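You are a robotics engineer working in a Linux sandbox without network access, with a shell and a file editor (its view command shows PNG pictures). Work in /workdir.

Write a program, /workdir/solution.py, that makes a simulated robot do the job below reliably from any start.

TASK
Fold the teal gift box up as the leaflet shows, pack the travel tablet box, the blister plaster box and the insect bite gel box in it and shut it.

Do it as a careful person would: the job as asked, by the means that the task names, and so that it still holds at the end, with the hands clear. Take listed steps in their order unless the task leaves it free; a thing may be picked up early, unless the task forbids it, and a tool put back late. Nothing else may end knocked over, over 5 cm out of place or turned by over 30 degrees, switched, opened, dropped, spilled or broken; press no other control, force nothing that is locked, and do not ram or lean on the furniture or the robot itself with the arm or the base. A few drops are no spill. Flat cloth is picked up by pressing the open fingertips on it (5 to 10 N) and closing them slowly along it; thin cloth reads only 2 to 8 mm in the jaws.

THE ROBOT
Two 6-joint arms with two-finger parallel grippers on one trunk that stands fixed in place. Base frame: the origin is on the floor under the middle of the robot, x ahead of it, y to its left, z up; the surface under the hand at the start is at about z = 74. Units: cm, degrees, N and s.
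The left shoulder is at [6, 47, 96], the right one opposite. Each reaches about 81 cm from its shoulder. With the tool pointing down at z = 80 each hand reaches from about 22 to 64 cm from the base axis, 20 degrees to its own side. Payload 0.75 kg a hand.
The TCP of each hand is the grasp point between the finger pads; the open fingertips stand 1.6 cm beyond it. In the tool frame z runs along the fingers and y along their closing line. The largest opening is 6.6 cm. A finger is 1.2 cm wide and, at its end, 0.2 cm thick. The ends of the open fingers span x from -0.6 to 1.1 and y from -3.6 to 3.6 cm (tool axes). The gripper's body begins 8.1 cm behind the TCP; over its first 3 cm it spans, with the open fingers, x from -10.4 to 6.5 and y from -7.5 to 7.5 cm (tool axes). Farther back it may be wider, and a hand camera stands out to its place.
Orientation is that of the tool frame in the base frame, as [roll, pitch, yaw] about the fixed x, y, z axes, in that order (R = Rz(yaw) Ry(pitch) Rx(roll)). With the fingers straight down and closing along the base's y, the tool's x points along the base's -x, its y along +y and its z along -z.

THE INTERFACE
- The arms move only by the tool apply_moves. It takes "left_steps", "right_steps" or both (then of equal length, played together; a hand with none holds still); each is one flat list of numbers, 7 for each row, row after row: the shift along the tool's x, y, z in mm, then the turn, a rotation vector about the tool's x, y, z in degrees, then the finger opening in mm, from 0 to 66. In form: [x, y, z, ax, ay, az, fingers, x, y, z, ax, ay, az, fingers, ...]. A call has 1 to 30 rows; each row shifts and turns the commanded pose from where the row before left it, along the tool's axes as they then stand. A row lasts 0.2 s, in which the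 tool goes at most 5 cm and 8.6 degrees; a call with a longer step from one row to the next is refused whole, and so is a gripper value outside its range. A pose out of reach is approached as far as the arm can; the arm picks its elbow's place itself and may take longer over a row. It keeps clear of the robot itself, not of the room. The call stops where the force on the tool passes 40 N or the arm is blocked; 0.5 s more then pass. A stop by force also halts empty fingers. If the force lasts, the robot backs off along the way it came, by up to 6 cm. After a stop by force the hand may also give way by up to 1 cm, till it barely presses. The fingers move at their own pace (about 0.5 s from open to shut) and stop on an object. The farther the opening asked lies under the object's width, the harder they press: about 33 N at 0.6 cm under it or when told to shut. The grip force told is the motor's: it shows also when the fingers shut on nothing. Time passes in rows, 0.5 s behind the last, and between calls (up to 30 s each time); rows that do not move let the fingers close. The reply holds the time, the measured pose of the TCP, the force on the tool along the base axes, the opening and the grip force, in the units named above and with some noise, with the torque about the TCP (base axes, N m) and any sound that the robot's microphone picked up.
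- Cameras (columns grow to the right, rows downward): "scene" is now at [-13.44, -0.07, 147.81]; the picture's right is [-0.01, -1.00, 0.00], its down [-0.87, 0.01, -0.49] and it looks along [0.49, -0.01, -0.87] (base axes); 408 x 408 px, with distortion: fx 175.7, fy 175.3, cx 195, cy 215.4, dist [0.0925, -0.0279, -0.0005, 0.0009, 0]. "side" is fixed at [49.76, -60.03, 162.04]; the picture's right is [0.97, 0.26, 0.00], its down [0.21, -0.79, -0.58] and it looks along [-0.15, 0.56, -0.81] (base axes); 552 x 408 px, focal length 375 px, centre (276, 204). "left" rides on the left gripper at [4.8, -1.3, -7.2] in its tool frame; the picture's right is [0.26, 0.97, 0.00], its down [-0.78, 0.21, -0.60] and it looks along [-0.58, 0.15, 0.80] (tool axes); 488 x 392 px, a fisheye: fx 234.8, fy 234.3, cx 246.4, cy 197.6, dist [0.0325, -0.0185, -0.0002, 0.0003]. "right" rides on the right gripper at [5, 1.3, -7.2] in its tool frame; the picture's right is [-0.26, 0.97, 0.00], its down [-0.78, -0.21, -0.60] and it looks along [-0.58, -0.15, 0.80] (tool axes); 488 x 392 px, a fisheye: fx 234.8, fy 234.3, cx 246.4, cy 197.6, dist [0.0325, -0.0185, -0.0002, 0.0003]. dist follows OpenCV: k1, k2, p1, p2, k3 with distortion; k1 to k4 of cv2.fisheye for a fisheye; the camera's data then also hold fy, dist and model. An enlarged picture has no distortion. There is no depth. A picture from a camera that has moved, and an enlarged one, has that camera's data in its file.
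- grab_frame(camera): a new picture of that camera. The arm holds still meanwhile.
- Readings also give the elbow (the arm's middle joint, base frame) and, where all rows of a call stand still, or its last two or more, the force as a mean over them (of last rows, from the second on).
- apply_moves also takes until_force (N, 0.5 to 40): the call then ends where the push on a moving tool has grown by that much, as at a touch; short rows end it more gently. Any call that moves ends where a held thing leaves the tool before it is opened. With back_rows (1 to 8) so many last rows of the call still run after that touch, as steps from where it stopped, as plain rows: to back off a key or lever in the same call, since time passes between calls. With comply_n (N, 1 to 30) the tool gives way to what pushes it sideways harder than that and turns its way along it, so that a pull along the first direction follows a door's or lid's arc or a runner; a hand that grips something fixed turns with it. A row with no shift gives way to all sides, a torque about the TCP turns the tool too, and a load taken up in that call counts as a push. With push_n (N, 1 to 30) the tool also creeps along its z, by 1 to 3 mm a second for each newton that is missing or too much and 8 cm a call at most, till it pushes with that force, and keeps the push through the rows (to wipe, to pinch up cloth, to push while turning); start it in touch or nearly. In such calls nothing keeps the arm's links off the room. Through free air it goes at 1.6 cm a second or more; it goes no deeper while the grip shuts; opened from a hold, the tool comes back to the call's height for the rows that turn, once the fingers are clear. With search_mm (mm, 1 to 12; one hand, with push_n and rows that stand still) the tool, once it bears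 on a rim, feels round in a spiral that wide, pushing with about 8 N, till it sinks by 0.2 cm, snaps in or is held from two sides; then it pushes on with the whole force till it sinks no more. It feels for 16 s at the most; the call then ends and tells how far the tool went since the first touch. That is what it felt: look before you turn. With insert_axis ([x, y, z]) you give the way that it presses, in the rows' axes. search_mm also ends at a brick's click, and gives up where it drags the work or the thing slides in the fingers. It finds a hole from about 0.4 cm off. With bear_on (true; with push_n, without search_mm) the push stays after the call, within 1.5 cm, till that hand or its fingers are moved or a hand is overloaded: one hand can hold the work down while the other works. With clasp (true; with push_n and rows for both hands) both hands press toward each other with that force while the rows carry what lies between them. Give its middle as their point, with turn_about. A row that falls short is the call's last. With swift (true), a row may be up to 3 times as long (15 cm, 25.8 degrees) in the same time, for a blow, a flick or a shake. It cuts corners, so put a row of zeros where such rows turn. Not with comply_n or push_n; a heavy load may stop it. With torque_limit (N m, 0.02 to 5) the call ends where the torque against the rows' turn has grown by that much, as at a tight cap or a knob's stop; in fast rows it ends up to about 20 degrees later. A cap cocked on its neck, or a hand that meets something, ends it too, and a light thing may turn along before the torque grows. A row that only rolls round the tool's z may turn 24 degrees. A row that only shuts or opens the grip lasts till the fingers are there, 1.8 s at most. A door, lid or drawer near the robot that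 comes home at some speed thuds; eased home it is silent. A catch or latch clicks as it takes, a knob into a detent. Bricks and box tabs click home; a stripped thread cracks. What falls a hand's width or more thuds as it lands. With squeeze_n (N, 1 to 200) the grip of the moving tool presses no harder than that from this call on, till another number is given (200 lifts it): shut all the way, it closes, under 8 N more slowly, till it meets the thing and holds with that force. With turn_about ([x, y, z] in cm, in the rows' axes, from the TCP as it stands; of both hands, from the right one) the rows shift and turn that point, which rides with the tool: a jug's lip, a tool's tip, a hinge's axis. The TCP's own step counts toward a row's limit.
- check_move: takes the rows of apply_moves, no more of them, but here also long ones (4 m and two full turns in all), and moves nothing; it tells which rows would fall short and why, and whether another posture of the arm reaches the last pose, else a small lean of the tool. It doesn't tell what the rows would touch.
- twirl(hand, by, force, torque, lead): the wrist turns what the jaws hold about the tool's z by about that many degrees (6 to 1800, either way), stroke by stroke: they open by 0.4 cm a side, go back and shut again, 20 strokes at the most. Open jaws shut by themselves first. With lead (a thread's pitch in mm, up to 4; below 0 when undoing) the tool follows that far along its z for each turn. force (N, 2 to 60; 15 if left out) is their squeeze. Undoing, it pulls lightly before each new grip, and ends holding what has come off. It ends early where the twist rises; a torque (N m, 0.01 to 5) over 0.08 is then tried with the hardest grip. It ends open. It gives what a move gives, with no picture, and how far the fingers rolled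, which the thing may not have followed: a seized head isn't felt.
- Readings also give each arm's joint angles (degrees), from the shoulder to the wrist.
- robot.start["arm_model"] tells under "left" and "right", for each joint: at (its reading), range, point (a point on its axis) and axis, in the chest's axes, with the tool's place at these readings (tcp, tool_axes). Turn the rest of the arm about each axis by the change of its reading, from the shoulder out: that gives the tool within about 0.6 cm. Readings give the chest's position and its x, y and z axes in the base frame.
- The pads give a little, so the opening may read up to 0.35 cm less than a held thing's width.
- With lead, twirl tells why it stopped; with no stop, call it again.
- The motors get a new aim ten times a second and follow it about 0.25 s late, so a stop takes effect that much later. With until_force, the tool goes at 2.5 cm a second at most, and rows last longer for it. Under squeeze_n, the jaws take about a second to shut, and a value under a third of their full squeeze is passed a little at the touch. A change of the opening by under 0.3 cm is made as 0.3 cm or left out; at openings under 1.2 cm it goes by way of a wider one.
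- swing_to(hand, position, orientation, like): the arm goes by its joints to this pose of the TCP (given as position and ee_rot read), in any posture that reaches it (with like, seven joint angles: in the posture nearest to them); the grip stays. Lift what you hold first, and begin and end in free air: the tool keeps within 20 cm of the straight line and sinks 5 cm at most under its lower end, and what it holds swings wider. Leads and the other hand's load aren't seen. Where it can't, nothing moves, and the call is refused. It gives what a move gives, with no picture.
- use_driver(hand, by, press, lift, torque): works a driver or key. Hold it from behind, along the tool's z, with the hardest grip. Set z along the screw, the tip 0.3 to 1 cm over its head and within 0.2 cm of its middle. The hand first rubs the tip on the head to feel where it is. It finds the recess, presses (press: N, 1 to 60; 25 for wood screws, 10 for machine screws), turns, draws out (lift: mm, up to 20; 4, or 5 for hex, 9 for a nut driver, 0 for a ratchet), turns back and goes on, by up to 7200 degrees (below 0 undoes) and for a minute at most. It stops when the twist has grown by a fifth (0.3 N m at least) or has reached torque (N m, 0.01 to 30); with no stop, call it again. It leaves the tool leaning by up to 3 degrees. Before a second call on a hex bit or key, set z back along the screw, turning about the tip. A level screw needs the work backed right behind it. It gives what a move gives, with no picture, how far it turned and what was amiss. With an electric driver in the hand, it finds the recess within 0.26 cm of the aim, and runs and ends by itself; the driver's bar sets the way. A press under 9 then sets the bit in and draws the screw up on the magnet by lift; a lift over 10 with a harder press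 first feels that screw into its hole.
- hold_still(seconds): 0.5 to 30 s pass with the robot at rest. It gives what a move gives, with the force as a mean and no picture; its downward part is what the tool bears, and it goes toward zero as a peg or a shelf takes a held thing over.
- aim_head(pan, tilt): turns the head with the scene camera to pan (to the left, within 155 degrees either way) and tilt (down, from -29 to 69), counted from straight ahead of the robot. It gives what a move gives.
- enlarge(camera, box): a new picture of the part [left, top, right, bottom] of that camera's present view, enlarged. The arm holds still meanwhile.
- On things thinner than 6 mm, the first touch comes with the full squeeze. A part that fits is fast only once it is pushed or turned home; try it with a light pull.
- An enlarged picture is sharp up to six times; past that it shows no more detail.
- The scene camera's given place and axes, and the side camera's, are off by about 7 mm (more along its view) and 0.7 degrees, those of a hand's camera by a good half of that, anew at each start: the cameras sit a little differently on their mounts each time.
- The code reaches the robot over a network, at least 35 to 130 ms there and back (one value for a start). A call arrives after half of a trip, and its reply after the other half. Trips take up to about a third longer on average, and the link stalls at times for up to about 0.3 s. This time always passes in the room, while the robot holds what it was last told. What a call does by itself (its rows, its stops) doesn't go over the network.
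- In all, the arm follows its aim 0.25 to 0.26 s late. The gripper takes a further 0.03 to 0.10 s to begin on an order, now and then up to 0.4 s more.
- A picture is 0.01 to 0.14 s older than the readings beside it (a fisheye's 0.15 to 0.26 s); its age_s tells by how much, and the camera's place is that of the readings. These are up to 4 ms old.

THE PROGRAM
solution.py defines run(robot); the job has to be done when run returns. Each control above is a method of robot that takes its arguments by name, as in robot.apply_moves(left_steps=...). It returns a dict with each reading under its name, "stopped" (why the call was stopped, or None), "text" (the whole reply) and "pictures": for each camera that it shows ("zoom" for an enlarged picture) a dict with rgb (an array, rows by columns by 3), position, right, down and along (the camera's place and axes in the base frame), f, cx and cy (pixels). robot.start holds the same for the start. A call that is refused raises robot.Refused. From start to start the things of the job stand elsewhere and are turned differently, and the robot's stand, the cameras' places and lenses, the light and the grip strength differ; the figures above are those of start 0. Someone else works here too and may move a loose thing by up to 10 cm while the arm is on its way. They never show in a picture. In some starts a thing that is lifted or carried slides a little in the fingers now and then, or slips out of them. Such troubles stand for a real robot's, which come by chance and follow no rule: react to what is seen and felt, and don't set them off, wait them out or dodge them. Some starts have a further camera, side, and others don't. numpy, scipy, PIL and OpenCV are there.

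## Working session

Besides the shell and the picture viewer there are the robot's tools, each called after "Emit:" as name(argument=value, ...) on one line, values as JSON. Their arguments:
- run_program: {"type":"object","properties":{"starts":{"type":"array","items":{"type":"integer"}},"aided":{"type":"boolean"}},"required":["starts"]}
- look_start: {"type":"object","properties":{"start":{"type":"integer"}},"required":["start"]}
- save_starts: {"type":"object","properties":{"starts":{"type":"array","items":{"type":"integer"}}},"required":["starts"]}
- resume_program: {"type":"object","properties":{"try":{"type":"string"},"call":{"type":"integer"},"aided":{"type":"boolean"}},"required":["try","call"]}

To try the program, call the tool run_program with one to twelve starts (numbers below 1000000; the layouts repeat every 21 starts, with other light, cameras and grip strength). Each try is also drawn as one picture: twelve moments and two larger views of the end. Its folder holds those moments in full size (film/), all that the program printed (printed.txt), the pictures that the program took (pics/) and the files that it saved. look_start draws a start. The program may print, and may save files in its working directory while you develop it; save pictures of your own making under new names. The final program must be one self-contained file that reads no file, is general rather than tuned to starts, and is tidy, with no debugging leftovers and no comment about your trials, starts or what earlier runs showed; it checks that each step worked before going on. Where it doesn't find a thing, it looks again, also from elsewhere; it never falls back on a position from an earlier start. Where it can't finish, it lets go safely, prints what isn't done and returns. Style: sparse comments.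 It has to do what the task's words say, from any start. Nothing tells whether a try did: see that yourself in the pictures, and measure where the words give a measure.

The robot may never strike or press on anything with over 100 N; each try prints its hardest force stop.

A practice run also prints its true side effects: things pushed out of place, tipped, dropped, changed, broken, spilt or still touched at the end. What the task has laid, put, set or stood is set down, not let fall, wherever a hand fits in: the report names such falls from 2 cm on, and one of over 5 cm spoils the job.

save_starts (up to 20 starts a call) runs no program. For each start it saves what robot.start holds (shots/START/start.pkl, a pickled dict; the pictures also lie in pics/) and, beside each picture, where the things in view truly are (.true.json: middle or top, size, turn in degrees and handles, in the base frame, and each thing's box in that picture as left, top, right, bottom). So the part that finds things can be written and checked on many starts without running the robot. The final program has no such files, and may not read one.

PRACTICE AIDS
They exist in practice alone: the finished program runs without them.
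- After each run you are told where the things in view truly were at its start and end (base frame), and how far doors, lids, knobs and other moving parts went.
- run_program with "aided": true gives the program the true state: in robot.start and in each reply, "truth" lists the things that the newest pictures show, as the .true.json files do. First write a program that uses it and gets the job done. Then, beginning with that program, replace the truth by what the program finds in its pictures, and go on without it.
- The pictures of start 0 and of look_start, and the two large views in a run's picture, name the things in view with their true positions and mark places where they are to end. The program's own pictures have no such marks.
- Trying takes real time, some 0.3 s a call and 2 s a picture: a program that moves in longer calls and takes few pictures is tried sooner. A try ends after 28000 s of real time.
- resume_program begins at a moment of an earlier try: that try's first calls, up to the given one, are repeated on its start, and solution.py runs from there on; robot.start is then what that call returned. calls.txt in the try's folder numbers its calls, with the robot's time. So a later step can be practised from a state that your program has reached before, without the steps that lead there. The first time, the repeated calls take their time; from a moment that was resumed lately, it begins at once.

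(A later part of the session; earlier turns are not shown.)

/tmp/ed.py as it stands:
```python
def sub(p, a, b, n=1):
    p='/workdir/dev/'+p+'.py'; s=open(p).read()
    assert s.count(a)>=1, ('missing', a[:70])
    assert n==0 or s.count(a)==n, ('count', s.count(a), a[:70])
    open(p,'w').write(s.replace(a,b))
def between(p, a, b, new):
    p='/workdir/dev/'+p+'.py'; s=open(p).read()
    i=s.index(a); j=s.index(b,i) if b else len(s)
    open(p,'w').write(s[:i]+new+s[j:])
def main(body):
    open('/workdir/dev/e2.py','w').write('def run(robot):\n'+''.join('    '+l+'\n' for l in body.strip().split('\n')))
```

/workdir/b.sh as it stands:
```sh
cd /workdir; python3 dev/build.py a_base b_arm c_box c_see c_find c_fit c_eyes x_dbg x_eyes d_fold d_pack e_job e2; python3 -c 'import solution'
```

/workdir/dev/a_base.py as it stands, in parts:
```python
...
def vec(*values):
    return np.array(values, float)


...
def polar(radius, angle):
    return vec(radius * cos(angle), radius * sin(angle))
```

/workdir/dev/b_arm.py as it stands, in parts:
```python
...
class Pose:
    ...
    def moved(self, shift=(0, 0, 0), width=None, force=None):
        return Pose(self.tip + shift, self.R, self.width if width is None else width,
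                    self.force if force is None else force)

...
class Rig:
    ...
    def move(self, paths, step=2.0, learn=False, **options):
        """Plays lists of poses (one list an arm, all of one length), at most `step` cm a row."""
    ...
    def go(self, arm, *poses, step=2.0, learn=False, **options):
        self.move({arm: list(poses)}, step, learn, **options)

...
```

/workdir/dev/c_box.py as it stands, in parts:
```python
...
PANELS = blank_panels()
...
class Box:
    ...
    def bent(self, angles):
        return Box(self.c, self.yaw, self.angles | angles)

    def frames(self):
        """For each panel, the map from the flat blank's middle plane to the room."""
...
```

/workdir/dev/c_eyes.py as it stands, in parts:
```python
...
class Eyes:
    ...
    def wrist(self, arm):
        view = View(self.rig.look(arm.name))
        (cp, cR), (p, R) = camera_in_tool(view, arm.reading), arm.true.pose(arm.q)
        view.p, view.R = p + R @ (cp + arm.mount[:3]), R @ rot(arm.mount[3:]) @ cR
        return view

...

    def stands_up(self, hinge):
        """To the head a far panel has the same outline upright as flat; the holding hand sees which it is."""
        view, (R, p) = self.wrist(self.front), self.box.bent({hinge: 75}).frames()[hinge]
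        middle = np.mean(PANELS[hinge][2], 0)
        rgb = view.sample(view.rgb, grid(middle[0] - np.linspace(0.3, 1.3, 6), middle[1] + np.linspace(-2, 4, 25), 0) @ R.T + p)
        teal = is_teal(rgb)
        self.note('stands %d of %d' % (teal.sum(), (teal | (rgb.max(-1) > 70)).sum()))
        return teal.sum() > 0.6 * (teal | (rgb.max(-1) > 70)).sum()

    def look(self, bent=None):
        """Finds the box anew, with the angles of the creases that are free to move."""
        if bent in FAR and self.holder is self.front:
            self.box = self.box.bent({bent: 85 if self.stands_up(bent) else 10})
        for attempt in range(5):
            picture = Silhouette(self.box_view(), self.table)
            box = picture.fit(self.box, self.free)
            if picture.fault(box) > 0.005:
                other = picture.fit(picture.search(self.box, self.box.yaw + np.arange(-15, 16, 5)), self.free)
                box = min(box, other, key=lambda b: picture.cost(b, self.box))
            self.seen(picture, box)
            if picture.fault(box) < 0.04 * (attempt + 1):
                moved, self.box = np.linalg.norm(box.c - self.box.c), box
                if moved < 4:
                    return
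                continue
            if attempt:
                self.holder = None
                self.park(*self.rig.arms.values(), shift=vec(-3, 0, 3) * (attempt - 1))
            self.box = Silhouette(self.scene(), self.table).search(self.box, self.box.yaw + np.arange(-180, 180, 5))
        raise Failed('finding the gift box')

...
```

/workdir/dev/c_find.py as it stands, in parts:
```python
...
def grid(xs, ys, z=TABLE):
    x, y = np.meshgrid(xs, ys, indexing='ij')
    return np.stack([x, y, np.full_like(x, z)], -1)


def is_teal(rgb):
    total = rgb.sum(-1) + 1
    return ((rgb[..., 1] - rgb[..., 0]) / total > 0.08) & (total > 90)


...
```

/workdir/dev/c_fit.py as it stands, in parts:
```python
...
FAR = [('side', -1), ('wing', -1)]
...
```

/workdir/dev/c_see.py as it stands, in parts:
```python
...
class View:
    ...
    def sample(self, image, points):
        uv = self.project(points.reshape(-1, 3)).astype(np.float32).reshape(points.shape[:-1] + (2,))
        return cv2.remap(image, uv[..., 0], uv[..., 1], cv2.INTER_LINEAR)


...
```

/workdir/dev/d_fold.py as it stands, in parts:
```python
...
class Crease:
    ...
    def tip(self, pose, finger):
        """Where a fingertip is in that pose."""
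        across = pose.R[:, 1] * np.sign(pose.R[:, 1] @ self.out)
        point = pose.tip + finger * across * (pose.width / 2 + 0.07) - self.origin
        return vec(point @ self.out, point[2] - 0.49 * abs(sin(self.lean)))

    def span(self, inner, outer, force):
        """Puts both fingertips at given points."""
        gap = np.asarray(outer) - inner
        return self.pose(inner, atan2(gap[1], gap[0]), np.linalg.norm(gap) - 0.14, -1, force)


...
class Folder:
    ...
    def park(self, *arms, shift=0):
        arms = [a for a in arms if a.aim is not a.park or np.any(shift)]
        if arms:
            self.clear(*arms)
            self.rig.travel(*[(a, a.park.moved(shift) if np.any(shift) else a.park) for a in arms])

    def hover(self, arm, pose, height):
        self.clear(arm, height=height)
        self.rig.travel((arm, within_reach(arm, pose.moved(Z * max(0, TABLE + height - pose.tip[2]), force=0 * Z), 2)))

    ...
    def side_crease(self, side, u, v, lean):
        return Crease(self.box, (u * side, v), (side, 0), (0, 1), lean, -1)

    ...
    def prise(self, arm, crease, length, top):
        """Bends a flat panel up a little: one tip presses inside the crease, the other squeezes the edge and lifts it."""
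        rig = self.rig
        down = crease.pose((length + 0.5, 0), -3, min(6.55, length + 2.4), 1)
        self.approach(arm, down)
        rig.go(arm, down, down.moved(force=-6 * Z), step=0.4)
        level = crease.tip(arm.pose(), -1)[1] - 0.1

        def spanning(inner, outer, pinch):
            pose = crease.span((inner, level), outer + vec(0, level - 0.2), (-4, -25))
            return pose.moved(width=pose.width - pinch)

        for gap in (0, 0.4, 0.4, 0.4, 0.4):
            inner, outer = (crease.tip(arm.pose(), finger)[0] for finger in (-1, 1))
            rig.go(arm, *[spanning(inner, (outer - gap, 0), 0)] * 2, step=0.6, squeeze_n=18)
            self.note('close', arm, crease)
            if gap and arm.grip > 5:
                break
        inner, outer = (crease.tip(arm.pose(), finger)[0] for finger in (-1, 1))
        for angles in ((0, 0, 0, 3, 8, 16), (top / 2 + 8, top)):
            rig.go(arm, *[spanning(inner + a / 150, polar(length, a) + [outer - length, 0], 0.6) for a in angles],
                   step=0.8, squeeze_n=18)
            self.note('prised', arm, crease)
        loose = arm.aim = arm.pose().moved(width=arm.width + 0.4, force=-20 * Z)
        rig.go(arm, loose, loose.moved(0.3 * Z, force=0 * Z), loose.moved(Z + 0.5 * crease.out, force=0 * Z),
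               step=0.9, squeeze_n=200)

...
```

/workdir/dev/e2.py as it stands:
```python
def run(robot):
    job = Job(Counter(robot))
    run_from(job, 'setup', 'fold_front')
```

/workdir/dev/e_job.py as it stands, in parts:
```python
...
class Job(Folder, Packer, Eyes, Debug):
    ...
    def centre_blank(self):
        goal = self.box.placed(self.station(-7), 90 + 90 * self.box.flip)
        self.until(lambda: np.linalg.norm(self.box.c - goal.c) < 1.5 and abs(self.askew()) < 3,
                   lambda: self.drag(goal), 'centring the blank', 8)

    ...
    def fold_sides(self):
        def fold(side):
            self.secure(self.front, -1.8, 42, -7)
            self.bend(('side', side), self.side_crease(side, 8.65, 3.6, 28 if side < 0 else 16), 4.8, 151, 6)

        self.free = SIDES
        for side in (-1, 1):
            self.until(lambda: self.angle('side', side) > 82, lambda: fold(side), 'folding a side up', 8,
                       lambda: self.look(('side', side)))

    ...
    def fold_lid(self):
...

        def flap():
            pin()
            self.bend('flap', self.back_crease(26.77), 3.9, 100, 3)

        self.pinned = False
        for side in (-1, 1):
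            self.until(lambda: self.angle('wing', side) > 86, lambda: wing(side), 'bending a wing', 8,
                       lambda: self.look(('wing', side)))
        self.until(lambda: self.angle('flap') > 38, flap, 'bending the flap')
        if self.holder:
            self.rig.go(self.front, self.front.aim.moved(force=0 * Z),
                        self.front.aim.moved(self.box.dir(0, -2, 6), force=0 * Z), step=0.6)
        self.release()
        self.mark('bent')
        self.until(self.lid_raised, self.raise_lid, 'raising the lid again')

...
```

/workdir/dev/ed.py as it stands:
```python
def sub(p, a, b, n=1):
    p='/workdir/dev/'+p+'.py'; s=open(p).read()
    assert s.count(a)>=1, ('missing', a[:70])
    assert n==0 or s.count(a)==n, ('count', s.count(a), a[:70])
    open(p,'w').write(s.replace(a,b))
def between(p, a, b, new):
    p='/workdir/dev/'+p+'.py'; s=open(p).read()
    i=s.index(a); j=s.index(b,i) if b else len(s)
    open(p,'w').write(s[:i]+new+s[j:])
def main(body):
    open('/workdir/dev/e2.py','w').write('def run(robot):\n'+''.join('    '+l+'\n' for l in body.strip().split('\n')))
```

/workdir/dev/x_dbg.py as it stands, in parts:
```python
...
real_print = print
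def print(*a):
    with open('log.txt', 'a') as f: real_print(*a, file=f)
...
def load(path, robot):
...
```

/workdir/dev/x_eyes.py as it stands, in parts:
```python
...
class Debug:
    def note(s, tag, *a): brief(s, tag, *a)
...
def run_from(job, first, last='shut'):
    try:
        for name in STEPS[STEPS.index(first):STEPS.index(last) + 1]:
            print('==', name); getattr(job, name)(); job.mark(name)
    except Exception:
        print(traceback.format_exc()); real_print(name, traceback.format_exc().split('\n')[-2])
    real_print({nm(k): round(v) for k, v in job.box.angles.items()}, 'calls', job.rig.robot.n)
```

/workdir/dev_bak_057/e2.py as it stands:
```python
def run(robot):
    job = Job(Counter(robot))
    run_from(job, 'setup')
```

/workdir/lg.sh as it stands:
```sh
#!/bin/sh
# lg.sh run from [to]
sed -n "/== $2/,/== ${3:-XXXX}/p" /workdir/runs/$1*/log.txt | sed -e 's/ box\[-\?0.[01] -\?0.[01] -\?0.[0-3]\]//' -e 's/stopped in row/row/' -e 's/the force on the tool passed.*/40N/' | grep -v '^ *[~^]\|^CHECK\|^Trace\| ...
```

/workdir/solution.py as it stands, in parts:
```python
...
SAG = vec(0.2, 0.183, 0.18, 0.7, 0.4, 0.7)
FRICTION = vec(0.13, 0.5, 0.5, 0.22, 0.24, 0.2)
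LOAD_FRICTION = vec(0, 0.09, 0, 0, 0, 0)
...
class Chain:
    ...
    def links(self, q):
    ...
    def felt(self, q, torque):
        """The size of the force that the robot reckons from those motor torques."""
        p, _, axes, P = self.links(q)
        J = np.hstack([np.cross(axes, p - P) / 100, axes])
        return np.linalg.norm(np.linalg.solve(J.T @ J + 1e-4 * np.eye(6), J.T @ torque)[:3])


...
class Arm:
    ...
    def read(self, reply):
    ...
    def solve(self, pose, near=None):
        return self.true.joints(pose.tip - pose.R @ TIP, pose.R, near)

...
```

View /workdir/v/a.png

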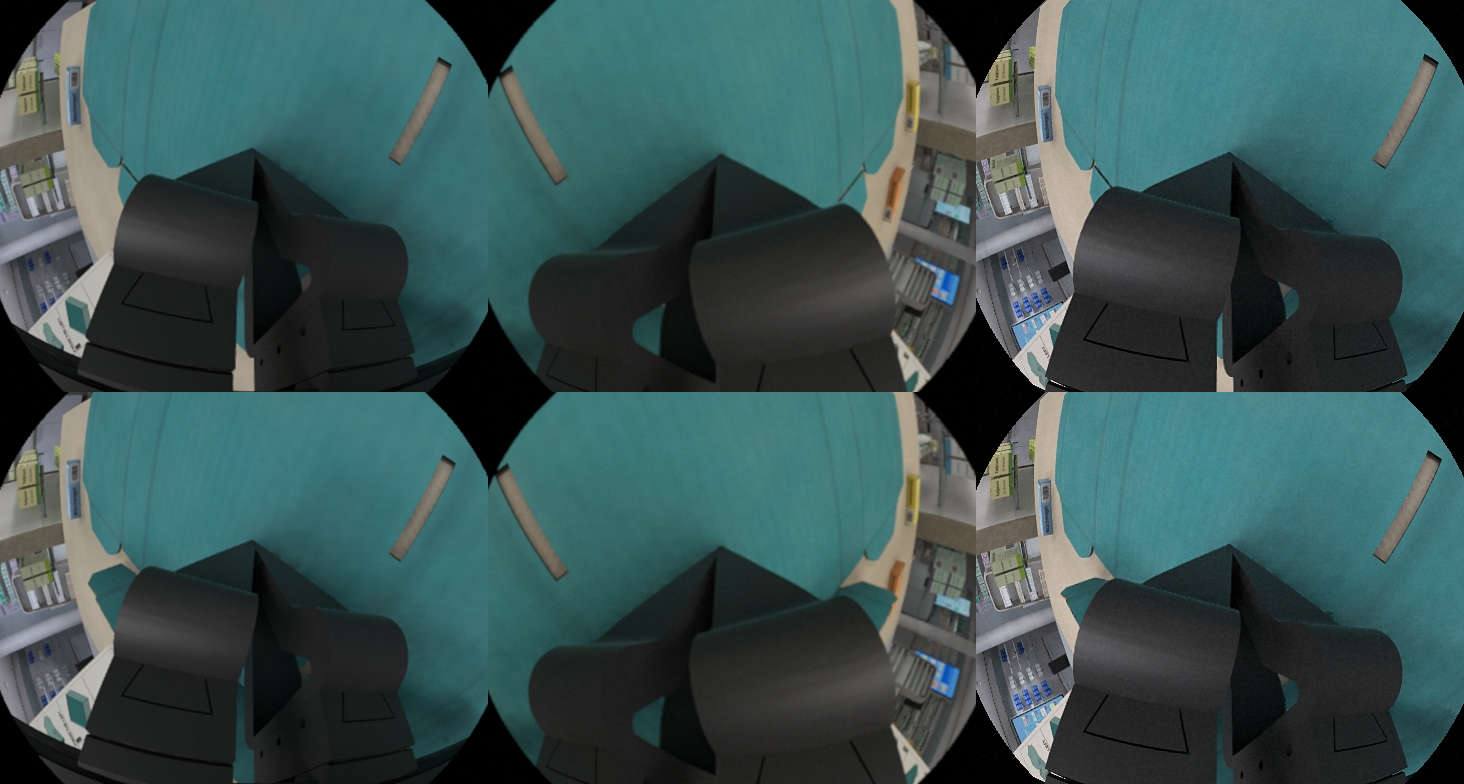

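```bash
cd /workdir/dev; cat > p_tmp.py <<'E'
from ed import *
between('c_eyes','    def stands_up(','        for attempt in range(5):','''    def look_over(self, hinge):
        """To the head a far panel has the same outline upright as flat, so a hand first looks from above."""
        if hinge in FAR:
            (u, _), (_, v) = PANELS[hinge][2][0], np.mean(PANELS[hinge][2], 0)
            self.hover(self.back, self.side_crease(-1, -u, v + 3, 15).pose((0, 12), 0, 6.6, 0), 12)
            view, (R, p) = self.wrist(self.back), self.box.bent({hinge: 0}).frames()[hinge]
            rgb = view.sample(view.rgb, grid(u - np.linspace(2.4, 3.6, 6), v + np.linspace(-1.5, 4, 20), 0) @ R.T + p)
            teal = is_teal(rgb)
            self.note('flat %d of %d' % (teal.sum(), (teal | (rgb.max(-1) > 70)).sum()))
            self.box = self.box.bent({hinge: 10 if teal.sum() > 0.5 * (teal | (rgb.max(-1) > 70)).sum() else 85})
            self.park(self.back)
        self.look()

    def look(self):
        """Finds the box anew, with the angles of the creases that are free to move."""
''')
sub('e_job',"self.look(('side', side))","self.look_over(('side', side))")
sub('e_job',"self.look(('wing', side))","self.look_over(('wing', side))")
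between('d_fold','        def spanning(inner','        loose = arm.aim','''        def spanning(inner, outer, pinch):
            pose = crease.span((inner, level), outer + vec(0, level - 0.2), (-6, -33) if pinch else (-2, -25))
            return pose.moved(width=pose.width - pinch)

        inner, outer = (crease.tip(arm.pose(), finger)[0] for finger in (-1, 1))
        for gap in (0, 0.4, 0.4, 0.4, 0.4):
            rig.go(arm, *[spanning(inner, (outer - gap, 0), 0)] * 2, step=0.6, squeeze_n=15)
            self.note('close', arm, crease)
            before, (inner, outer) = outer, (crease.tip(arm.pose(), finger)[0] for finger in (-1, 1))
            if gap and (arm.grip > 5 or before - outer < 0.12):
                break
        rig.go(arm, *[spanning(inner + a / 100, polar(length, a) + [outer - length, 0], 0.9)
                      for a in (0, 0, 4, top / 3, top * 2 / 3, top)], step=1.6, squeeze_n=15)
        self.note('prised', arm, crease)
''')
main('''job = load('060_start%d/centre_blank' % {38.7: 0}.get(0, START), robot)''')
open('/workdir/dev/e2.py','w').write('''def run(robot):
    job = resume('060', 'centre_blank', robot)
    run_from(job, 'fold_sides', 'fold_front')
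''')
open('/workdir/dev/x_eyes.py','a').write('''def resume(run, name, robot):
    import glob
    def gap(f):
        job = load(f[14:-4], robot); now = np.r_[tuple(a.q for a in job.rig.arms.values())]
        d, n = pickle.load(open(f, 'rb'))
        return abs(d[3]['rig'][3]['last']['t'] - robot.start['t']) if d[3]['rig'][0] == '__obj__' else 9e9
    f = min(glob.glob(f'/workdir/runs/{run}_start*/{name}.pkl'), key=gap); real_print('from', f[14:], round(gap(f), 2))
    return load(f[14:-4], robot)
''')
E
python3 p_tmp.py; cd ..; sh b.sh; grep CHECK runs/060_start*/log.txt | grep centre; python3 - <<'E'
import pickle
d,n=pickle.load(open('/workdir/runs/060_start0/centre_blank.pkl','rb')); print(list(d[3])[:5], d[3]['rig'][0], list(d[3]['rig'][3]['last'])[:8], d[3]['rig'][3]['last'].get('t'))
E
```

```text
runs/060_start0/log.txt:CHECKPOINT centre_blank call 89
runs/060_start10/log.txt:CHECKPOINT centre_blank call 98
runs/060_start11/log.txt:CHECKPOINT centre_blank call 111
runs/060_start4/log.txt:CHECKPOINT centre_blank call 121
['rig', 'cartons', 'head_shift', 'head_turn', 'holder'] __obj__ ['stopped', 'text', '3.65 times; it has an f, cx and cy of its own', 'truth', 'pictures'] None
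```

```bash
cd /workdir/dev; cat > p_tmp.py <<'E'
from ed import *
between('x_eyes','def resume(',None,'''def resume(run, name, robot):
    import glob
    def gap(f):
        a, b = pickle.load(open(f, 'rb'))[0][3]['rig'][3]['last'], robot.start
        if 'zoom' in b['pictures']:
            a, b = a['pictures'].get('zoom'), b['pictures']['zoom']
            return 999 if a is None or a['rgb'].shape != b['rgb'].shape else np.abs(a['rgb'] * 1.0 - b['rgb']).mean()
        return 999 if 't' not in a else np.abs(np.subtract(a['left_position'], b['left_position'])).sum() + abs(a['t'] - b['t'])
    f = min(glob.glob(f'/workdir/runs/{run}_start*/{name}.pkl'), key=gap); real_print('from', f[14:], round(gap(f), 2))
    return load(f[14:-4], robot)
''')
E
python3 p_tmp.py; cd ..; sh b.sh
```

```text
(no output)
```

Emit:
resume_program(try="060_start0", call=89, aided=true)

```text
start 0: the program ran to its end; ended at 737 s after 282 calls; force stops 0; side effects: travel box is still touched; picture: runs/061_start0/film.png
truly, at the start (base frame, cm): teal gift box middle [38.7, 1.0, 74.1], turned 152.0 degrees; travel tablet box middle [56.6, 23.7, 74.9], turned -24.0 degrees; teal gift box inside top [38.7, 0.9, 74.3], turned 152.0 degrees; blister plaster box middle [52.3, 39.0, 74.8], turned 78.0 degrees; insect bite gel box middle [39.5, -39.9, 75.0], turned -15.0 degrees; teal gift box back wall middle [34.1, -7.9, 74.1], turned to -0.0 degrees (shut 90.0, open 0.0); teal gift box lid middle [29.6, -16.3, 74.1], turned to -0.0 degrees (shut 90.0, open 0.0); teal gift box left back ear middle [43.9, -13.0, 74.1], turned to 0.0 degrees (shut 90.0, open 0.0); teal gift box right front ear middle [33.7, 15.2, 74.1], turned to -0.0 degrees (shut 90.0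, open 0.0); teal gift box right back ear middle [24.3, -2.7, 74.1], turned to 0.0 degrees (shut 90.0, open 0.0); teal gift box left lid wing middle [38.3, -21.3, 74.1], turned to 0.0 degrees (shut 90.0, open 0.0); teal gift box right lid wing middle [20.6, -11.9, 74.1], turned to 0.0 degrees (shut 90.0, open 0.0); teal gift box left side middle [48.5, -4.1, 74.1], turned to 0.0 degrees (shut 90.0, open 0.0); teal gift box inner wall middle [46.0, 14.8, 74.1], turned to -0.0 degrees (shut 90.0, open 0.0); teal gift box right side middle [28.9, 6.2, 74.1], turned to 0.0 degrees (shut 90.0, open 0.0); teal gift box wall top middle [44.7, 12.4, 74.1], turned to -0.0 degrees (shut 90.0, open 0.0)
truly, at the end (base frame, cm): teal gift box middle [42.1, 2.7, 74.1], turned 176.0 degrees; travel tablet box middle [60.1, 30.1, 74.9], turned 0.0 degrees; teal gift box inside top [42.1, 2.5, 74.3], turned 176.0 degrees; blister plaster box middle [52.3, 39.0, 74.8], turned 78.0 degrees; insect bite gel box middle [50.2, -44.0, 75.0], turned 0.0 degrees; teal gift box back wall middle [41.4, -7.4, 74.1], turned to 0.0 degrees (shut 90.0, open 0.0); teal gift box left back ear middle [47.6, -5.2, 76.6], turned to 86.3 degrees (shut 90.0, open 0.0); teal gift box right back ear middle [35.6, -4.3, 76.6], turned to 87.6 degrees (shut 90.0, open 0.0); teal gift box left side middle [50.8, 2.1, 76.6], turned to 88.8 degrees (shut 90.0, open 0.0); teal gift box right side middle [33.4, 3.3, 76.6], turned to 88.8 degrees (shut 90.0, open 0.0); teal gift box inner wall middle [42.6, 9.6, 76.7], turned to 99.4 degrees (shut 90.0, open 0.0); teal gift box front wall middle [42.6, 10.3, 76.6], turned to 89.5 degrees (shut 90.0, open 0.0); teal gift box wall top middle [42.6, 10.0, 79.0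], turned to 79.6 degrees (shut 90.0, open 0.0); teal gift box left front ear middle [48.4, 9.6, 76.6], turned to 89.6 degrees (shut 90.0, open 0.0); teal gift box right front ear middle [36.9, 10.4, 76.6], turned to 89.6 degrees (shut 90.0, open 0.0); teal gift box lid middle [40.8, -16.9, 74.1], turned to -0.0 degrees (shut 90.0, open 0.0)
truly, parts that move: teal gift box back wall turns from 90 (shut) to 0 (open) degrees: -0 at the start, -0 to -0 on the way, 0 at the end; teal gift box lid turns from 90 (shut) to 0 (open) degrees: -0 at the start, -0 to -0 on the way, -0 at the end; teal gift box left back ear turns from 90 (shut) to 0 (open) degrees: 0 at the start, -30 to 161.1 on the way, 86.3 at the end; teal gift box right front ear turns from 90 (shut) to 0 (open) degrees: -0 at the start, -27.9 to 172 on the way, 89.6 at the end; teal gift box right back ear turns from 90 (shut) to 0 (open) degrees: 0 at the start, -27.9 to 163.6 on the way, 87.6 at the end; teal gift box left lid wing turns from 90 (shut) to 0 (open) degrees: 0 at the start, 0 to 0.1 on the way, 0 at the end; teal gift box right lid wing turns from 90 (shut) to 0 (open) degrees: 0 at the start, 0 to 0 on the way, 0 at the end; teal gift box left side turns from 90 (shut) to 0 (open) degrees: 0 at the start, 0 to 147.4 on the way, 88.8 at the end
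from 060_start0/centre_blank.pkl 1.67
{'FW': 90, 'WT': 82, 'IW': 98, 'BW': 0, 'LID': 0, 'FL': 0, 's-': 90, 'e--': 95, 'e-+': 87, 'w-': 0, 's+': 90, 'e+-': 95, 'e++': 87, 'w+': 0, 'T': 0} calls 371
```

```bash
cd /workdir; ./lg.sh 061_start0 fold_sides | grep -v "^bear\|^close" | cut -c1-150; grep CHECK runs/061_start0/log.txt
```

```text
== fold_sides
look7 e--=-8/0 
prised   LS=0 box[0.1 0.1 -1.4] (-0.32,0.38)(3.74,2.45) w=4.42 g=0 F=[14  5  6]
flat 120 of 120  box[0.0 0.1 -1.5]
look8 s-=1 e--=-8/0 mv[0.2 0.1 -1.1] 
prised    box[0.2 0.1 -2.0] (-0.30,0.44)(3.88,2.51) w=4.53 g=0 F=[13  2  6]
flat 120 of 120  box[0.2 0.1 -2.0]
look9 s-=1 e--=-8/0 mv[0.3 0.1 -1.7] 
prised   LS=3 box[0.2 0.1 -2.2] (-0.43,0.41)(3.86,2.49) w=4.62 g=0 F=[16  4  5]
flat 120 of 120  box[0.2 0.1 -2.2]
look10 s-=4 e--=-7/0 mv[0.3 0.1 -1.8] 
prised   LS=31 box[0.2 0.1 -2.4] (-0.36,0.47)(4.18,2.65) w=4.9 g=5 F=[19  6  4]
flat 120 of 120 LS=10 box[0.2 0.1 -2.4]
look11 e--=-3/0 mv[0.3 0.1 -2.3] 
look12  mv[-0.5 -0.2 2.9] 
feel 0.07 
pushed   LS=136 lbe=-2 lfe=-2 box[0.2 0.1 -1.8] (-8.29,3.16)(-2.19,2.68) w=5.98 g=2 F=[21  9  0]
flat 0 of 120 LS=86 lbe=-13 lfe=-13 box[0.1 0.1 -1.8]
look13 e--=-4/-13 e-+=-13 mv[0.2 0.1 -1.6] 
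look14 e--=-5/-13 mv[-0.6 -0.1 2.7] 
prised   RS=37 (-0.04,0.52)(3.61,3.17) w=4.37 g=14 F=[-16  -9  18]
look15 e--=-5/-13 s+=13 
feel 0.44 RS=14
feel 0.46 
pushed   RS=135 rbe=-1 rfe=-1 (-8.64,3.40)(-2.52,2.87) w=6.0 g=2 F=[-14  -9   8]
look16 e--=-6/-13 s+=85 e+-=-10 e++=-11 
== fold_ears
ear      LS=72 RS=85 lbe=161 rbe=-11 rfe=-11 F=[-16 -10   3] e=[ 0.17 -0.18  0.07]
look17 s-=73 e--=-7/-13 e-+=87 
ear      RS=69 lbe=87 rbe=164 F=[10 10 -7] e=[-0.11 -0.03  0.21]
look18 e--=-8/-13 s+=68 e++=88 
look19 e--=-12 
look21  mv[-0.2 0.6 -0.5] 
ear      LS=67 lfe=172 rbe=88 F=[-21  14   2] e=[0.08 0.19 0.19]
look22 e--=96/93 
ear      LS=69 RS=64 lfe=93 rfe=172 F=[ 12 -11  -6] e=[-0.21 -0.02  0.19]
look23 e+-=94 
== fold_front
prised   IW=24 WT=12 (-0.28,0.32)(3.75,2.86) w=4.62 g=8 F=[-18  24  19]
look24 WT=4/0 IW=6 
prised   IW=34 WT=9 (-0.39,0.33)(3.70,2.86) w=4.67 g=11 F=[-18  25  17]
look25 WT=7/0 
nudge    IW=12 LS=92 WT=0 lfe=91 (-4.44,2.88)(0.14,3.51) w=4.49 g=2 F=[ 20 -13  -6]
nudge    LS=86 RS=92 rfe=93 (-4.34,2.86)(0.26,3.52) w=4.51 g=2 F=[-17  12   5]
feel 0.09 RS=86
edge     FW=48 IW=30 WT=12 F=[-4  4 -6] e=[-0.25 -0.04  0.37]
up       FW=90 IW=21 WT=7 F=[-11   9   5] e=[0.01 0.13 0.16]
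raised   FW=91 IW=34 WT=60 lfe=109 rfe=105 F=[-8 10 10] e=[ 0.1  -0.2  -0.05]
tuck     FW=91 IW=56 LS=90 RS=90 WT=92 lfe=92 rfe=92 (-2.67,1.96)(0.27,2.08) w=2.81 g=2 F=[-4 10  8]
seat     IW=77 LS=89 RS=89 WT=85 (-1.84,1.87)(0.18,1.94) w=1.89 g=28 F=[ 14 -14   0]
seat     FW=90 IW=108 WT=72 lfe=90 rfe=90 (-0.85,1.96)(0.14,1.92) w=0.85 g=32 F=[ 13 -12   0]
seat     IW=109 WT=71 (-0.93,2.01)(0.14,1.86) w=0.94 g=33 F=[ 16 -16  -3]
seat     IW=100 WT=80 (-0.78,1.90)(0.19,1.89) w=0.83 g=32 F=[-10  13  10] heard: click, click
seat     FW=90 (-0.76,1.77)(0.28,1.88) w=0.9 g=33 F=[-8 14 14]
look26 s-=91 e--=95/90 s+=90 e+-=95/90 
CHECKPOINT fold_sides call 251
CHECKPOINT fold_ears call 305
CHECKPOINT fold_front call 371
```

```bash
cd /workdir; ./lg.sh 061_start0 fold_sides | grep "^close\|^prised" | head -22 | cut -c1-120; cat > dev/fake.py <<'E'
import sys,pickle
sys.path.insert(0,'/workdir')
from solution import *
class R: 
    start=pickle.load(open('/workdir/shots/0/start.pkl','rb')); Refused=Exception
def wrench(ch,q,t):
    p, _, axes, P = ch.links(q); J = np.hstack([np.cross(axes, p - P) / 100, axes]); return np.linalg.solve(J.T @ J + 1e-4 * np.eye(6), J.T @ t)
E
python3 - <<'E'
exec(open('/workdir/dev/fake.py').read())
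job=load('060_start0/centre_blank',R()); arm=job.back
c=job.side_crease(-1,8.65,3.6,28)
prev=None
for a in (0,4,12,24,35):
    pose=c.span((-1.2+a/100,0.3),polar(4.8,a)+[0.1,0.1],(-6,-33)); q=arm.solve(pose)
    if prev is not None:
        way=np.sign(q-prev); torque=arm.nominal.load(q,pose.force); w=arm.nominal.load(q); band=FRICTION+LOAD_FRICTION*np.abs(torque)
        e=w-torque+way*band/SAG
        real_print(a,q.round(),way,'ff',(w-torque).round(1),'fr',(way*band/SAG).round(1),'felt',wrench(arm.nominal,q,e)[:3].round(),round(arm.nominal.felt(q,e)))
    prev=q
E
```

```text
close     (-1.37,0.33)(5.23,0.08) w=6.46 g=0 F=[20  9  6]
close     (-1.36,0.36)(4.91,0.14) w=6.14 g=2 F=[13  8  7]
close     (-1.20,0.39)(4.90,0.21) w=5.96 g=7 F=[23 14  5]
prised   LS=0 box[0.1 0.1 -1.4] (-0.32,0.38)(3.74,2.45) w=4.42 g=0 F=[14  5  6]
close     (-1.52,0.36)(5.17,0.10) w=6.55 g=0 F=[21 10  6]
close     (-1.50,0.32)(4.89,0.07) w=6.26 g=4 F=[23 12  4]
close     (-1.34,0.36)(4.85,0.15) w=6.05 g=7 F=[22 12  4]
prised    box[0.2 0.1 -2.0] (-0.30,0.44)(3.88,2.51) w=4.53 g=0 F=[13  2  6]
close     (-1.46,0.36)(5.04,0.10) w=6.37 g=0 F=[20 12  6]
close     (-1.43,0.35)(4.90,0.14) w=6.19 g=7 F=[23 12  6]
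prised   LS=3 box[0.2 0.1 -2.2] (-0.43,0.41)(3.86,2.49) w=4.62 g=0 F=[16  4  5]
close     (-1.49,0.37)(5.10,0.10) w=6.46 g=0 F=[20 12  7]
close    LS=4 (-1.48,0.37)(4.88,0.18) w=6.23 g=6 F=[23 12  6]
prised   LS=31 box[0.2 0.1 -2.4] (-0.36,0.47)(4.18,2.65) w=4.9 g=5 F=[19  6  4]
close     (-1.14,0.39)(5.39,0.15) w=6.39 g=0 F=[-5 -4 15]
close     (-1.07,0.40)(5.09,0.17) w=6.03 g=1 F=[-7 -6 14]
close     (-1.01,0.38)(4.75,0.16) w=5.63 g=0 F=[-6 -7 16]
close     (-0.94,0.39)(4.69,0.18) w=5.5 g=8 F=[-8 -7 16]
prised   RS=37 (-0.04,0.52)(3.61,3.17) w=4.37 g=14 F=[-16  -9  18]
close    RS=68 rfe=94 (-1.57,0.21)(4.98,-0.08) w=6.42 g=0 F=[-9  8 13]
close     (-1.51,0.19)(4.65,-0.06) w=6.03 g=0 F=[-8  8 13]
close     (-1.43,0.19)(4.59,-0.02) w=5.89 g=9 F=[-9 11 16]
4 [ 31.  54.  66.  30.  48. 100.] [ 1. -1.  1.  1. -1. -1.] ff [ 2.3 20.6 12.1 -2.2  2.1 -0. ] fr [ 0.6 -8.7  2.8  0.3 -0.6 -0.3] felt [-51. -26. -16.] 60
12 [32. 51. 74. 30. 39. 96.] [ 1. -1.  1.  1. -1. -1.] ff [ 2.3 20.6 12.4 -1.8  2.7 -0.1] fr [ 0.6 -8.8  2.8  0.3 -0.6 -0.3] felt [-47. -24. -15.] 55
24 [34. 47. 83. 33. 25. 89.] [ 1. -1.  1.  1. -1. -1.] ff [ 2.3 20.6 12.9 -1.3  3.5 -0.1] fr [ 0.6 -9.   2.8  0.3 -0.6 -0.3] felt [-42. -23. -15.] 50
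35 [36. 44. 91. 47. 11. 72.] [ 1. -1.  1.  1. -1. -1.] ff [ 2.3 20.6 13.2 -0.9  3.6 -0.1] fr [ 0.6 -9.1  2.8  0.3 -0.6 -0.3] felt [-39. -25. -15.] 49
```

```bash
cd /workdir/dev; cat > p_tmp.py <<'E'
from ed import *
sub('d_fold',"(-6, -33) if pinch else (-2, -25))","(-8, -16) if pinch else (-4, -16))")
sub('d_fold',"spanning(inner + a / 100,","spanning(inner + a / 200,")
sub('d_fold',"loose = arm.aim = arm.pose().moved(width=arm.width + 0.4, force=-20 * Z)","loose = arm.aim = arm.pose().moved(width=arm.width + 0.4, force=-12 * Z)")
main('''job = resume('060', 'centre_blank', robot)
run_from(job, 'fold_sides', 'fold_lid')''')
E
python3 p_tmp.py; cd ..; sh b.sh
```

```text
(no output)
```

Emit:
resume_program(try="060_start0", call=89, aided=true)

```text
start 0: the program ran to its end; ended at 1233 s after 513 calls; force stops 0; side effects: travel box lid is still touched; picture: runs/062_start0/film.png
truly, at the start (base frame, cm): teal gift box middle [38.7, 1.0, 74.1], turned 152.0 degrees; travel tablet box middle [56.6, 23.7, 74.9], turned -24.0 degrees; teal gift box inside top [38.7, 0.9, 74.3], turned 152.0 degrees; blister plaster box middle [52.3, 39.0, 74.8], turned 78.0 degrees; insect bite gel box middle [39.5, -39.9, 75.0], turned -15.0 degrees; teal gift box back wall middle [34.1, -7.9, 74.1], turned to -0.0 degrees (shut 90.0, open 0.0); teal gift box lid middle [29.6, -16.3, 74.1], turned to -0.0 degrees (shut 90.0, open 0.0); teal gift box left back ear middle [43.9, -13.0, 74.1], turned to 0.0 degrees (shut 90.0, open 0.0); teal gift box right front ear middle [33.7, 15.2, 74.1], turned to -0.0 degrees (shut 90.0, open 0.0); teal gift box right back ear middle [24.3, -2.7, 74.1], turned to 0.0 degrees (shut 90.0, open 0.0); teal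 gift box left lid wing middle [38.3, -21.3, 74.1], turned to 0.0 degrees (shut 90.0, open 0.0); teal gift box right lid wing middle [20.6, -11.9, 74.1], turned to 0.0 degrees (shut 90.0, open 0.0); teal gift box left side middle [48.5, -4.1, 74.1], turned to 0.0 degrees (shut 90.0, open 0.0); teal gift box inner wall middle [46.0, 14.8, 74.1], turned to -0.0 degrees (shut 90.0, open 0.0); teal gift box right side middle [28.9, 6.2, 74.1], turned to 0.0 degrees (shut 90.0, open 0.0); teal gift box wall top middle [44.7, 12.4, 74.1], turned to -0.0 degrees (shut 90.0, open 0.0)
truly, at the end (base frame, cm): teal gift box middle [43.7, 2.4, 74.9], turned 170.0 degrees; travel tablet box middle [60.1, 30.1, 74.9], turned 0.0 degrees; teal gift box inside top [43.7, 2.2, 75.1], turned 170.0 degrees; blister plaster box middle [52.3, 39.0, 74.8], turned 78.0 degrees; insect bite gel box middle [50.2, -44.0, 75.0], turned 0.0 degrees; teal gift box back wall middle [42.0, -7.5, 74.1], turned to 6.0 degrees (shut 90.0, open 0.0); teal gift box lid middle [40.4, -16.9, 74.1], turned to 0.0 degrees (shut 90.0, open 0.0); teal gift box left back ear middle [48.2, -6.1, 76.5], turned to 89.4 degrees (shut 90.0, open 0.0); teal gift box right back ear middle [36.5, -4.1, 76.6], turned to 88.0 degrees (shut 90.0, open 0.0); teal gift box left lid wing middle [50.2, -18.9, 74.2], turned to 1.4 degrees (shut 90.0, open 0.0); teal gift box right lid wing middle [30.4, -15.5, 74.2], turned to 0.1 degrees (shut 90.0, open 0.0); teal gift box left side middle [52.1, 0.6, 77.4], turned to 91.4 degrees (shut 90.0, open 0.0); teal gift box right side middle [35.1, 3.6, 77.4], turned to 88.7 degrees (shut 90.0, open 0.0); teal gift box lid flap middle [38.8, -25.8, 74.8], turned to 18.7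 degrees (shut 90.0, open 0.0); teal gift box inner wall middle [44.9, 8.9, 78.2], turned to 99.3 degrees (shut 90.0, open 0.0); teal gift box wall top middle [44.9, 9.1, 80.6], turned to 79.7 degrees (shut 90.0, open 0.0)
truly, parts that move: teal gift box back wall turns from 90 (shut) to 0 (open) degrees: -0 at the start, -0 to 81.1 on the way, 6 at the end; teal gift box lid turns from 90 (shut) to 0 (open) degrees: -0 at the start, -0.5 to -0 on the way, 0 at the end; teal gift box left back ear turns from 90 (shut) to 0 (open) degrees: 0 at the start, -49 to 169.3 on the way, 89.4 at the end; teal gift box right front ear turns from 90 (shut) to 0 (open) degrees: -0 at the start, -27.7 to 172 on the way, 89.6 at the end; teal gift box right back ear turns from 90 (shut) to 0 (open) degrees: 0 at the start, -27.7 to 164.5 on the way, 88 at the end; teal gift box left lid wing turns from 90 (shut) to 0 (open) degrees: 0 at the start, 0 to 2 on the way, 1.4 at the end; teal gift box right lid wing turns from 90 (shut) to 0 (open) degrees: 0 at the start, 0 to 0.1 on the way, 0.1 at the end; teal gift box left side turns from 90 (shut) to 0 (open) degrees: 0 at the start, 0 to 152.7 on the way, 91.4 at the end
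from 060_start0/centre_blank.pkl 1.74
fold_lid <run_path>.Failed: bending a wing
{'FW': 90, 'WT': 82, 'IW': 98, 'BW': 5, 'LID': 2, 'FL': 19, 's-': 90, 'e--': 90, 'e-+': 90, 'w-': 1, 's+': 90, 'e+-': 97, 'e++': 87, 'w+': 3, 'T': 7} calls 602
```

```bash
cd /workdir; ./lg.sh 062_start0 fold_sides | grep -v "^bear\|^close\|^seat\|^ear\|^nudge" | cut -c1-150; grep CHECK runs/062_start0/log.txt
```

```text
== fold_sides
look7 e--=-9/0 
prised   LS=3 box[0.2 0.1 -1.9] (-0.36,0.41)(3.83,2.47) w=4.53 g=0 F=[16  6  4]
flat 120 of 120  box[0.2 0.1 -1.9]
look8 s-=4 e--=-8/0 mv[0.3 0.0 -1.6] 
prised   LS=33 box[0.2 0.1 -2.0] (-0.21,0.42)(4.14,2.63) w=4.74 g=5 F=[18  5  0]
flat 120 of 120 LS=11 box[0.2 0.1 -2.0]
look9 e--=-7/0 mv[0.3 0.1 -1.6] 
feel 0.07 
pushed   LS=136 lbe=-2 lfe=-2 box[0.0 0.1 -1.4] (-8.45,3.18)(-2.19,2.74) w=6.14 g=4 F=[20 10 -1]
flat 0 of 120 LS=86 lbe=-28 lfe=-28 box[0.0 0.1 -1.4]
look10 e--=-28 e-+=-28 mv[0.1 0.1 -1.1] 
prised   RS=4 box[-0.4 -0.1 0.2] (-0.52,0.46)(3.20,2.96) w=4.35 g=0 F=[-15  -8  10]
look11 s+=2 
prised   RS=37 box[-0.3 -0.1 0.3] (0.03,0.55)(3.70,3.08) w=4.32 g=4 F=[-19 -10  10]
look12 s+=12 
feel 0.40 RS=13
feel 0.40 RS=12
pushed   RS=134 (-8.55,3.41)(-2.47,2.91) w=5.96 g=1 F=[-12  -7   6]
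look13 s+=85 e+-=-10 e++=-9 
== fold_ears
look14 s-=81 e-+=91 
look15 s+=68 e++=89 
look18  mv[-0.1 0.8 -0.3] 
look19 s-=72 e--=90 
look20 e+-=95 
== fold_front
prised   IW=21 WT=14 (-0.35,0.32)(3.82,2.80) w=4.71 g=6 F=[-16  26  11]
look21 WT=5/0 
prised   IW=26 WT=13 (-0.24,0.34)(3.79,2.79) w=4.58 g=7 F=[-16  27  11]
look22 WT=7/0 
prised   IW=29 WT=13 (-0.31,0.35)(3.74,2.81) w=4.6 g=5 F=[-18  28  10]
look23 WT=7/0 
look24 FW=-5/-0 WT=11/0 mv[0.4 -0.3 1.7] 
feel 0.04 RS=85
edge     FW=44 IW=29 WT=19 F=[-4  5 -5] e=[-0.31 -0.01  0.41]
up       FW=87 IW=18 WT=12 F=[-11  10   5] e=[-0.    0.15  0.17]
raised   FW=91 IW=29 WT=62 lfe=103 rfe=99 F=[-8 10 10] e=[ 0.05 -0.11 -0.02]
tuck     IW=44 LS=90 RS=90 WT=98 lfe=92 rfe=92 (-2.81,2.25)(0.21,2.35) w=2.88 g=4 F=[-13  17   9]
look25 s-=91 s+=89 e+-=97/90 
== fold_back
look26 e+-=97/90 
look27 e+-=97/90 
prised   FL=44 (-0.85,0.45)(2.86,2.96) w=4.35 g=4 F=[-14 -22  11]
look28 FL=15 e+-=97/90 
pinched  FL=33 F=[-12  -7  16] e=[-0.12 -0.13  0.33]
lifted   BW=81 FL=18 rbe=89 F=[ -8 -19  -8] e=[-0.2   0.17 -0.07]
lowered  BW=34 FL=39 F=[9 6 1] e=[-0.21 -0.03  0.53]
look29 BW=30 FL=21 e+-=97/90 
== fold_lid
over     BW=3 FL=19 tilt 3 F=[-15  18   6] e=[-0.27  0.17  0.57]
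look30 BW=-1/3 FL=23/19 
prised    box[-0.1 -0.1 -1.3] tilt 4 (-1.11,0.43)(3.00,2.22) w=4.35 g=0 F=[12  0  4]
flat 118 of 120  box[-0.1 -0.1 -1.3] tilt 4
look31 BW=-1/4 LID=4/0 w-=1 mv[-0.2 0.0 -1.6] 
look32 BW=-0/4 LID=5/0 
prised   lw=0 box[-0.2 -0.0 -1.7] tilt 4 (-1.04,0.51)(3.08,2.28) w=4.35 g=0 F=[12  1  3]
flat 119 of 120  box[-0.2 -0.0 -1.7] tilt 4
look33 BW=-0/4 LID=4/0 w-=1 mv[-0.3 0.0 -1.8] 
look34 BW=0/5 LID=4/0 
prised    box[-0.2 -0.0 -1.4] tilt 5 (-1.05,0.44)(3.11,2.19) w=4.37 g=0 F=[11 -1  4]
flat 119 of 120  box[-0.2 -0.0 -1.4] tilt 5
look35 w-=2 mv[-0.2 0.0 -1.5] 
prised    tilt 5 (-1.69,0.44)(3.00,2.29) w=4.9 g=0 F=[13  0  5]
flat 120 of 120  tilt 5
look37 w-=2 
prised    box[-0.2 0.0 -1.4] tilt 5 (-1.12,0.45)(3.21,2.25) w=4.55 g=0 F=[12 -1  3]
flat 120 of 120  box[-0.2 0.0 -1.4] tilt 5
look39 w-=1 mv[-0.2 0.1 -1.2] 
prised   lw=1 tilt 5 (-1.31,0.43)(2.93,2.16) w=4.44 g=0 F=[12 -1  4]
flat 120 of 120  tilt 5
look41 w-=2 
prised    tilt 5 (-0.99,0.42)(3.09,2.17) w=4.3 g=0 F=[10 -2  3]
flat 120 of 120  tilt 5
look43 w-=2 
look44 BW=8 mv[-0.4 -0.1 0.6] 
prised   lw=1 box[-0.3 0.1 -1.1] tilt 6 (-1.26,0.44)(2.99,2.20) w=4.46 g=0 F=[12 -1  3]
flat 119 of 120  box[-0.3 0.1 -1.1] tilt 6
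look45 w-=1 mv[-0.1 0.0 -1.1] 
  File "solution.py", line 1077, in run_from
  File "solution.py", line 1812, in fold_lid
  File "solution.py", line 1627, in until
<run_path>.Failed: bending a wing

CHECKPOINT fold_sides call 200
CHECKPOINT fold_ears call 255
CHECKPOINT fold_front call 340
CHECKPOINT fold_back call 374
```

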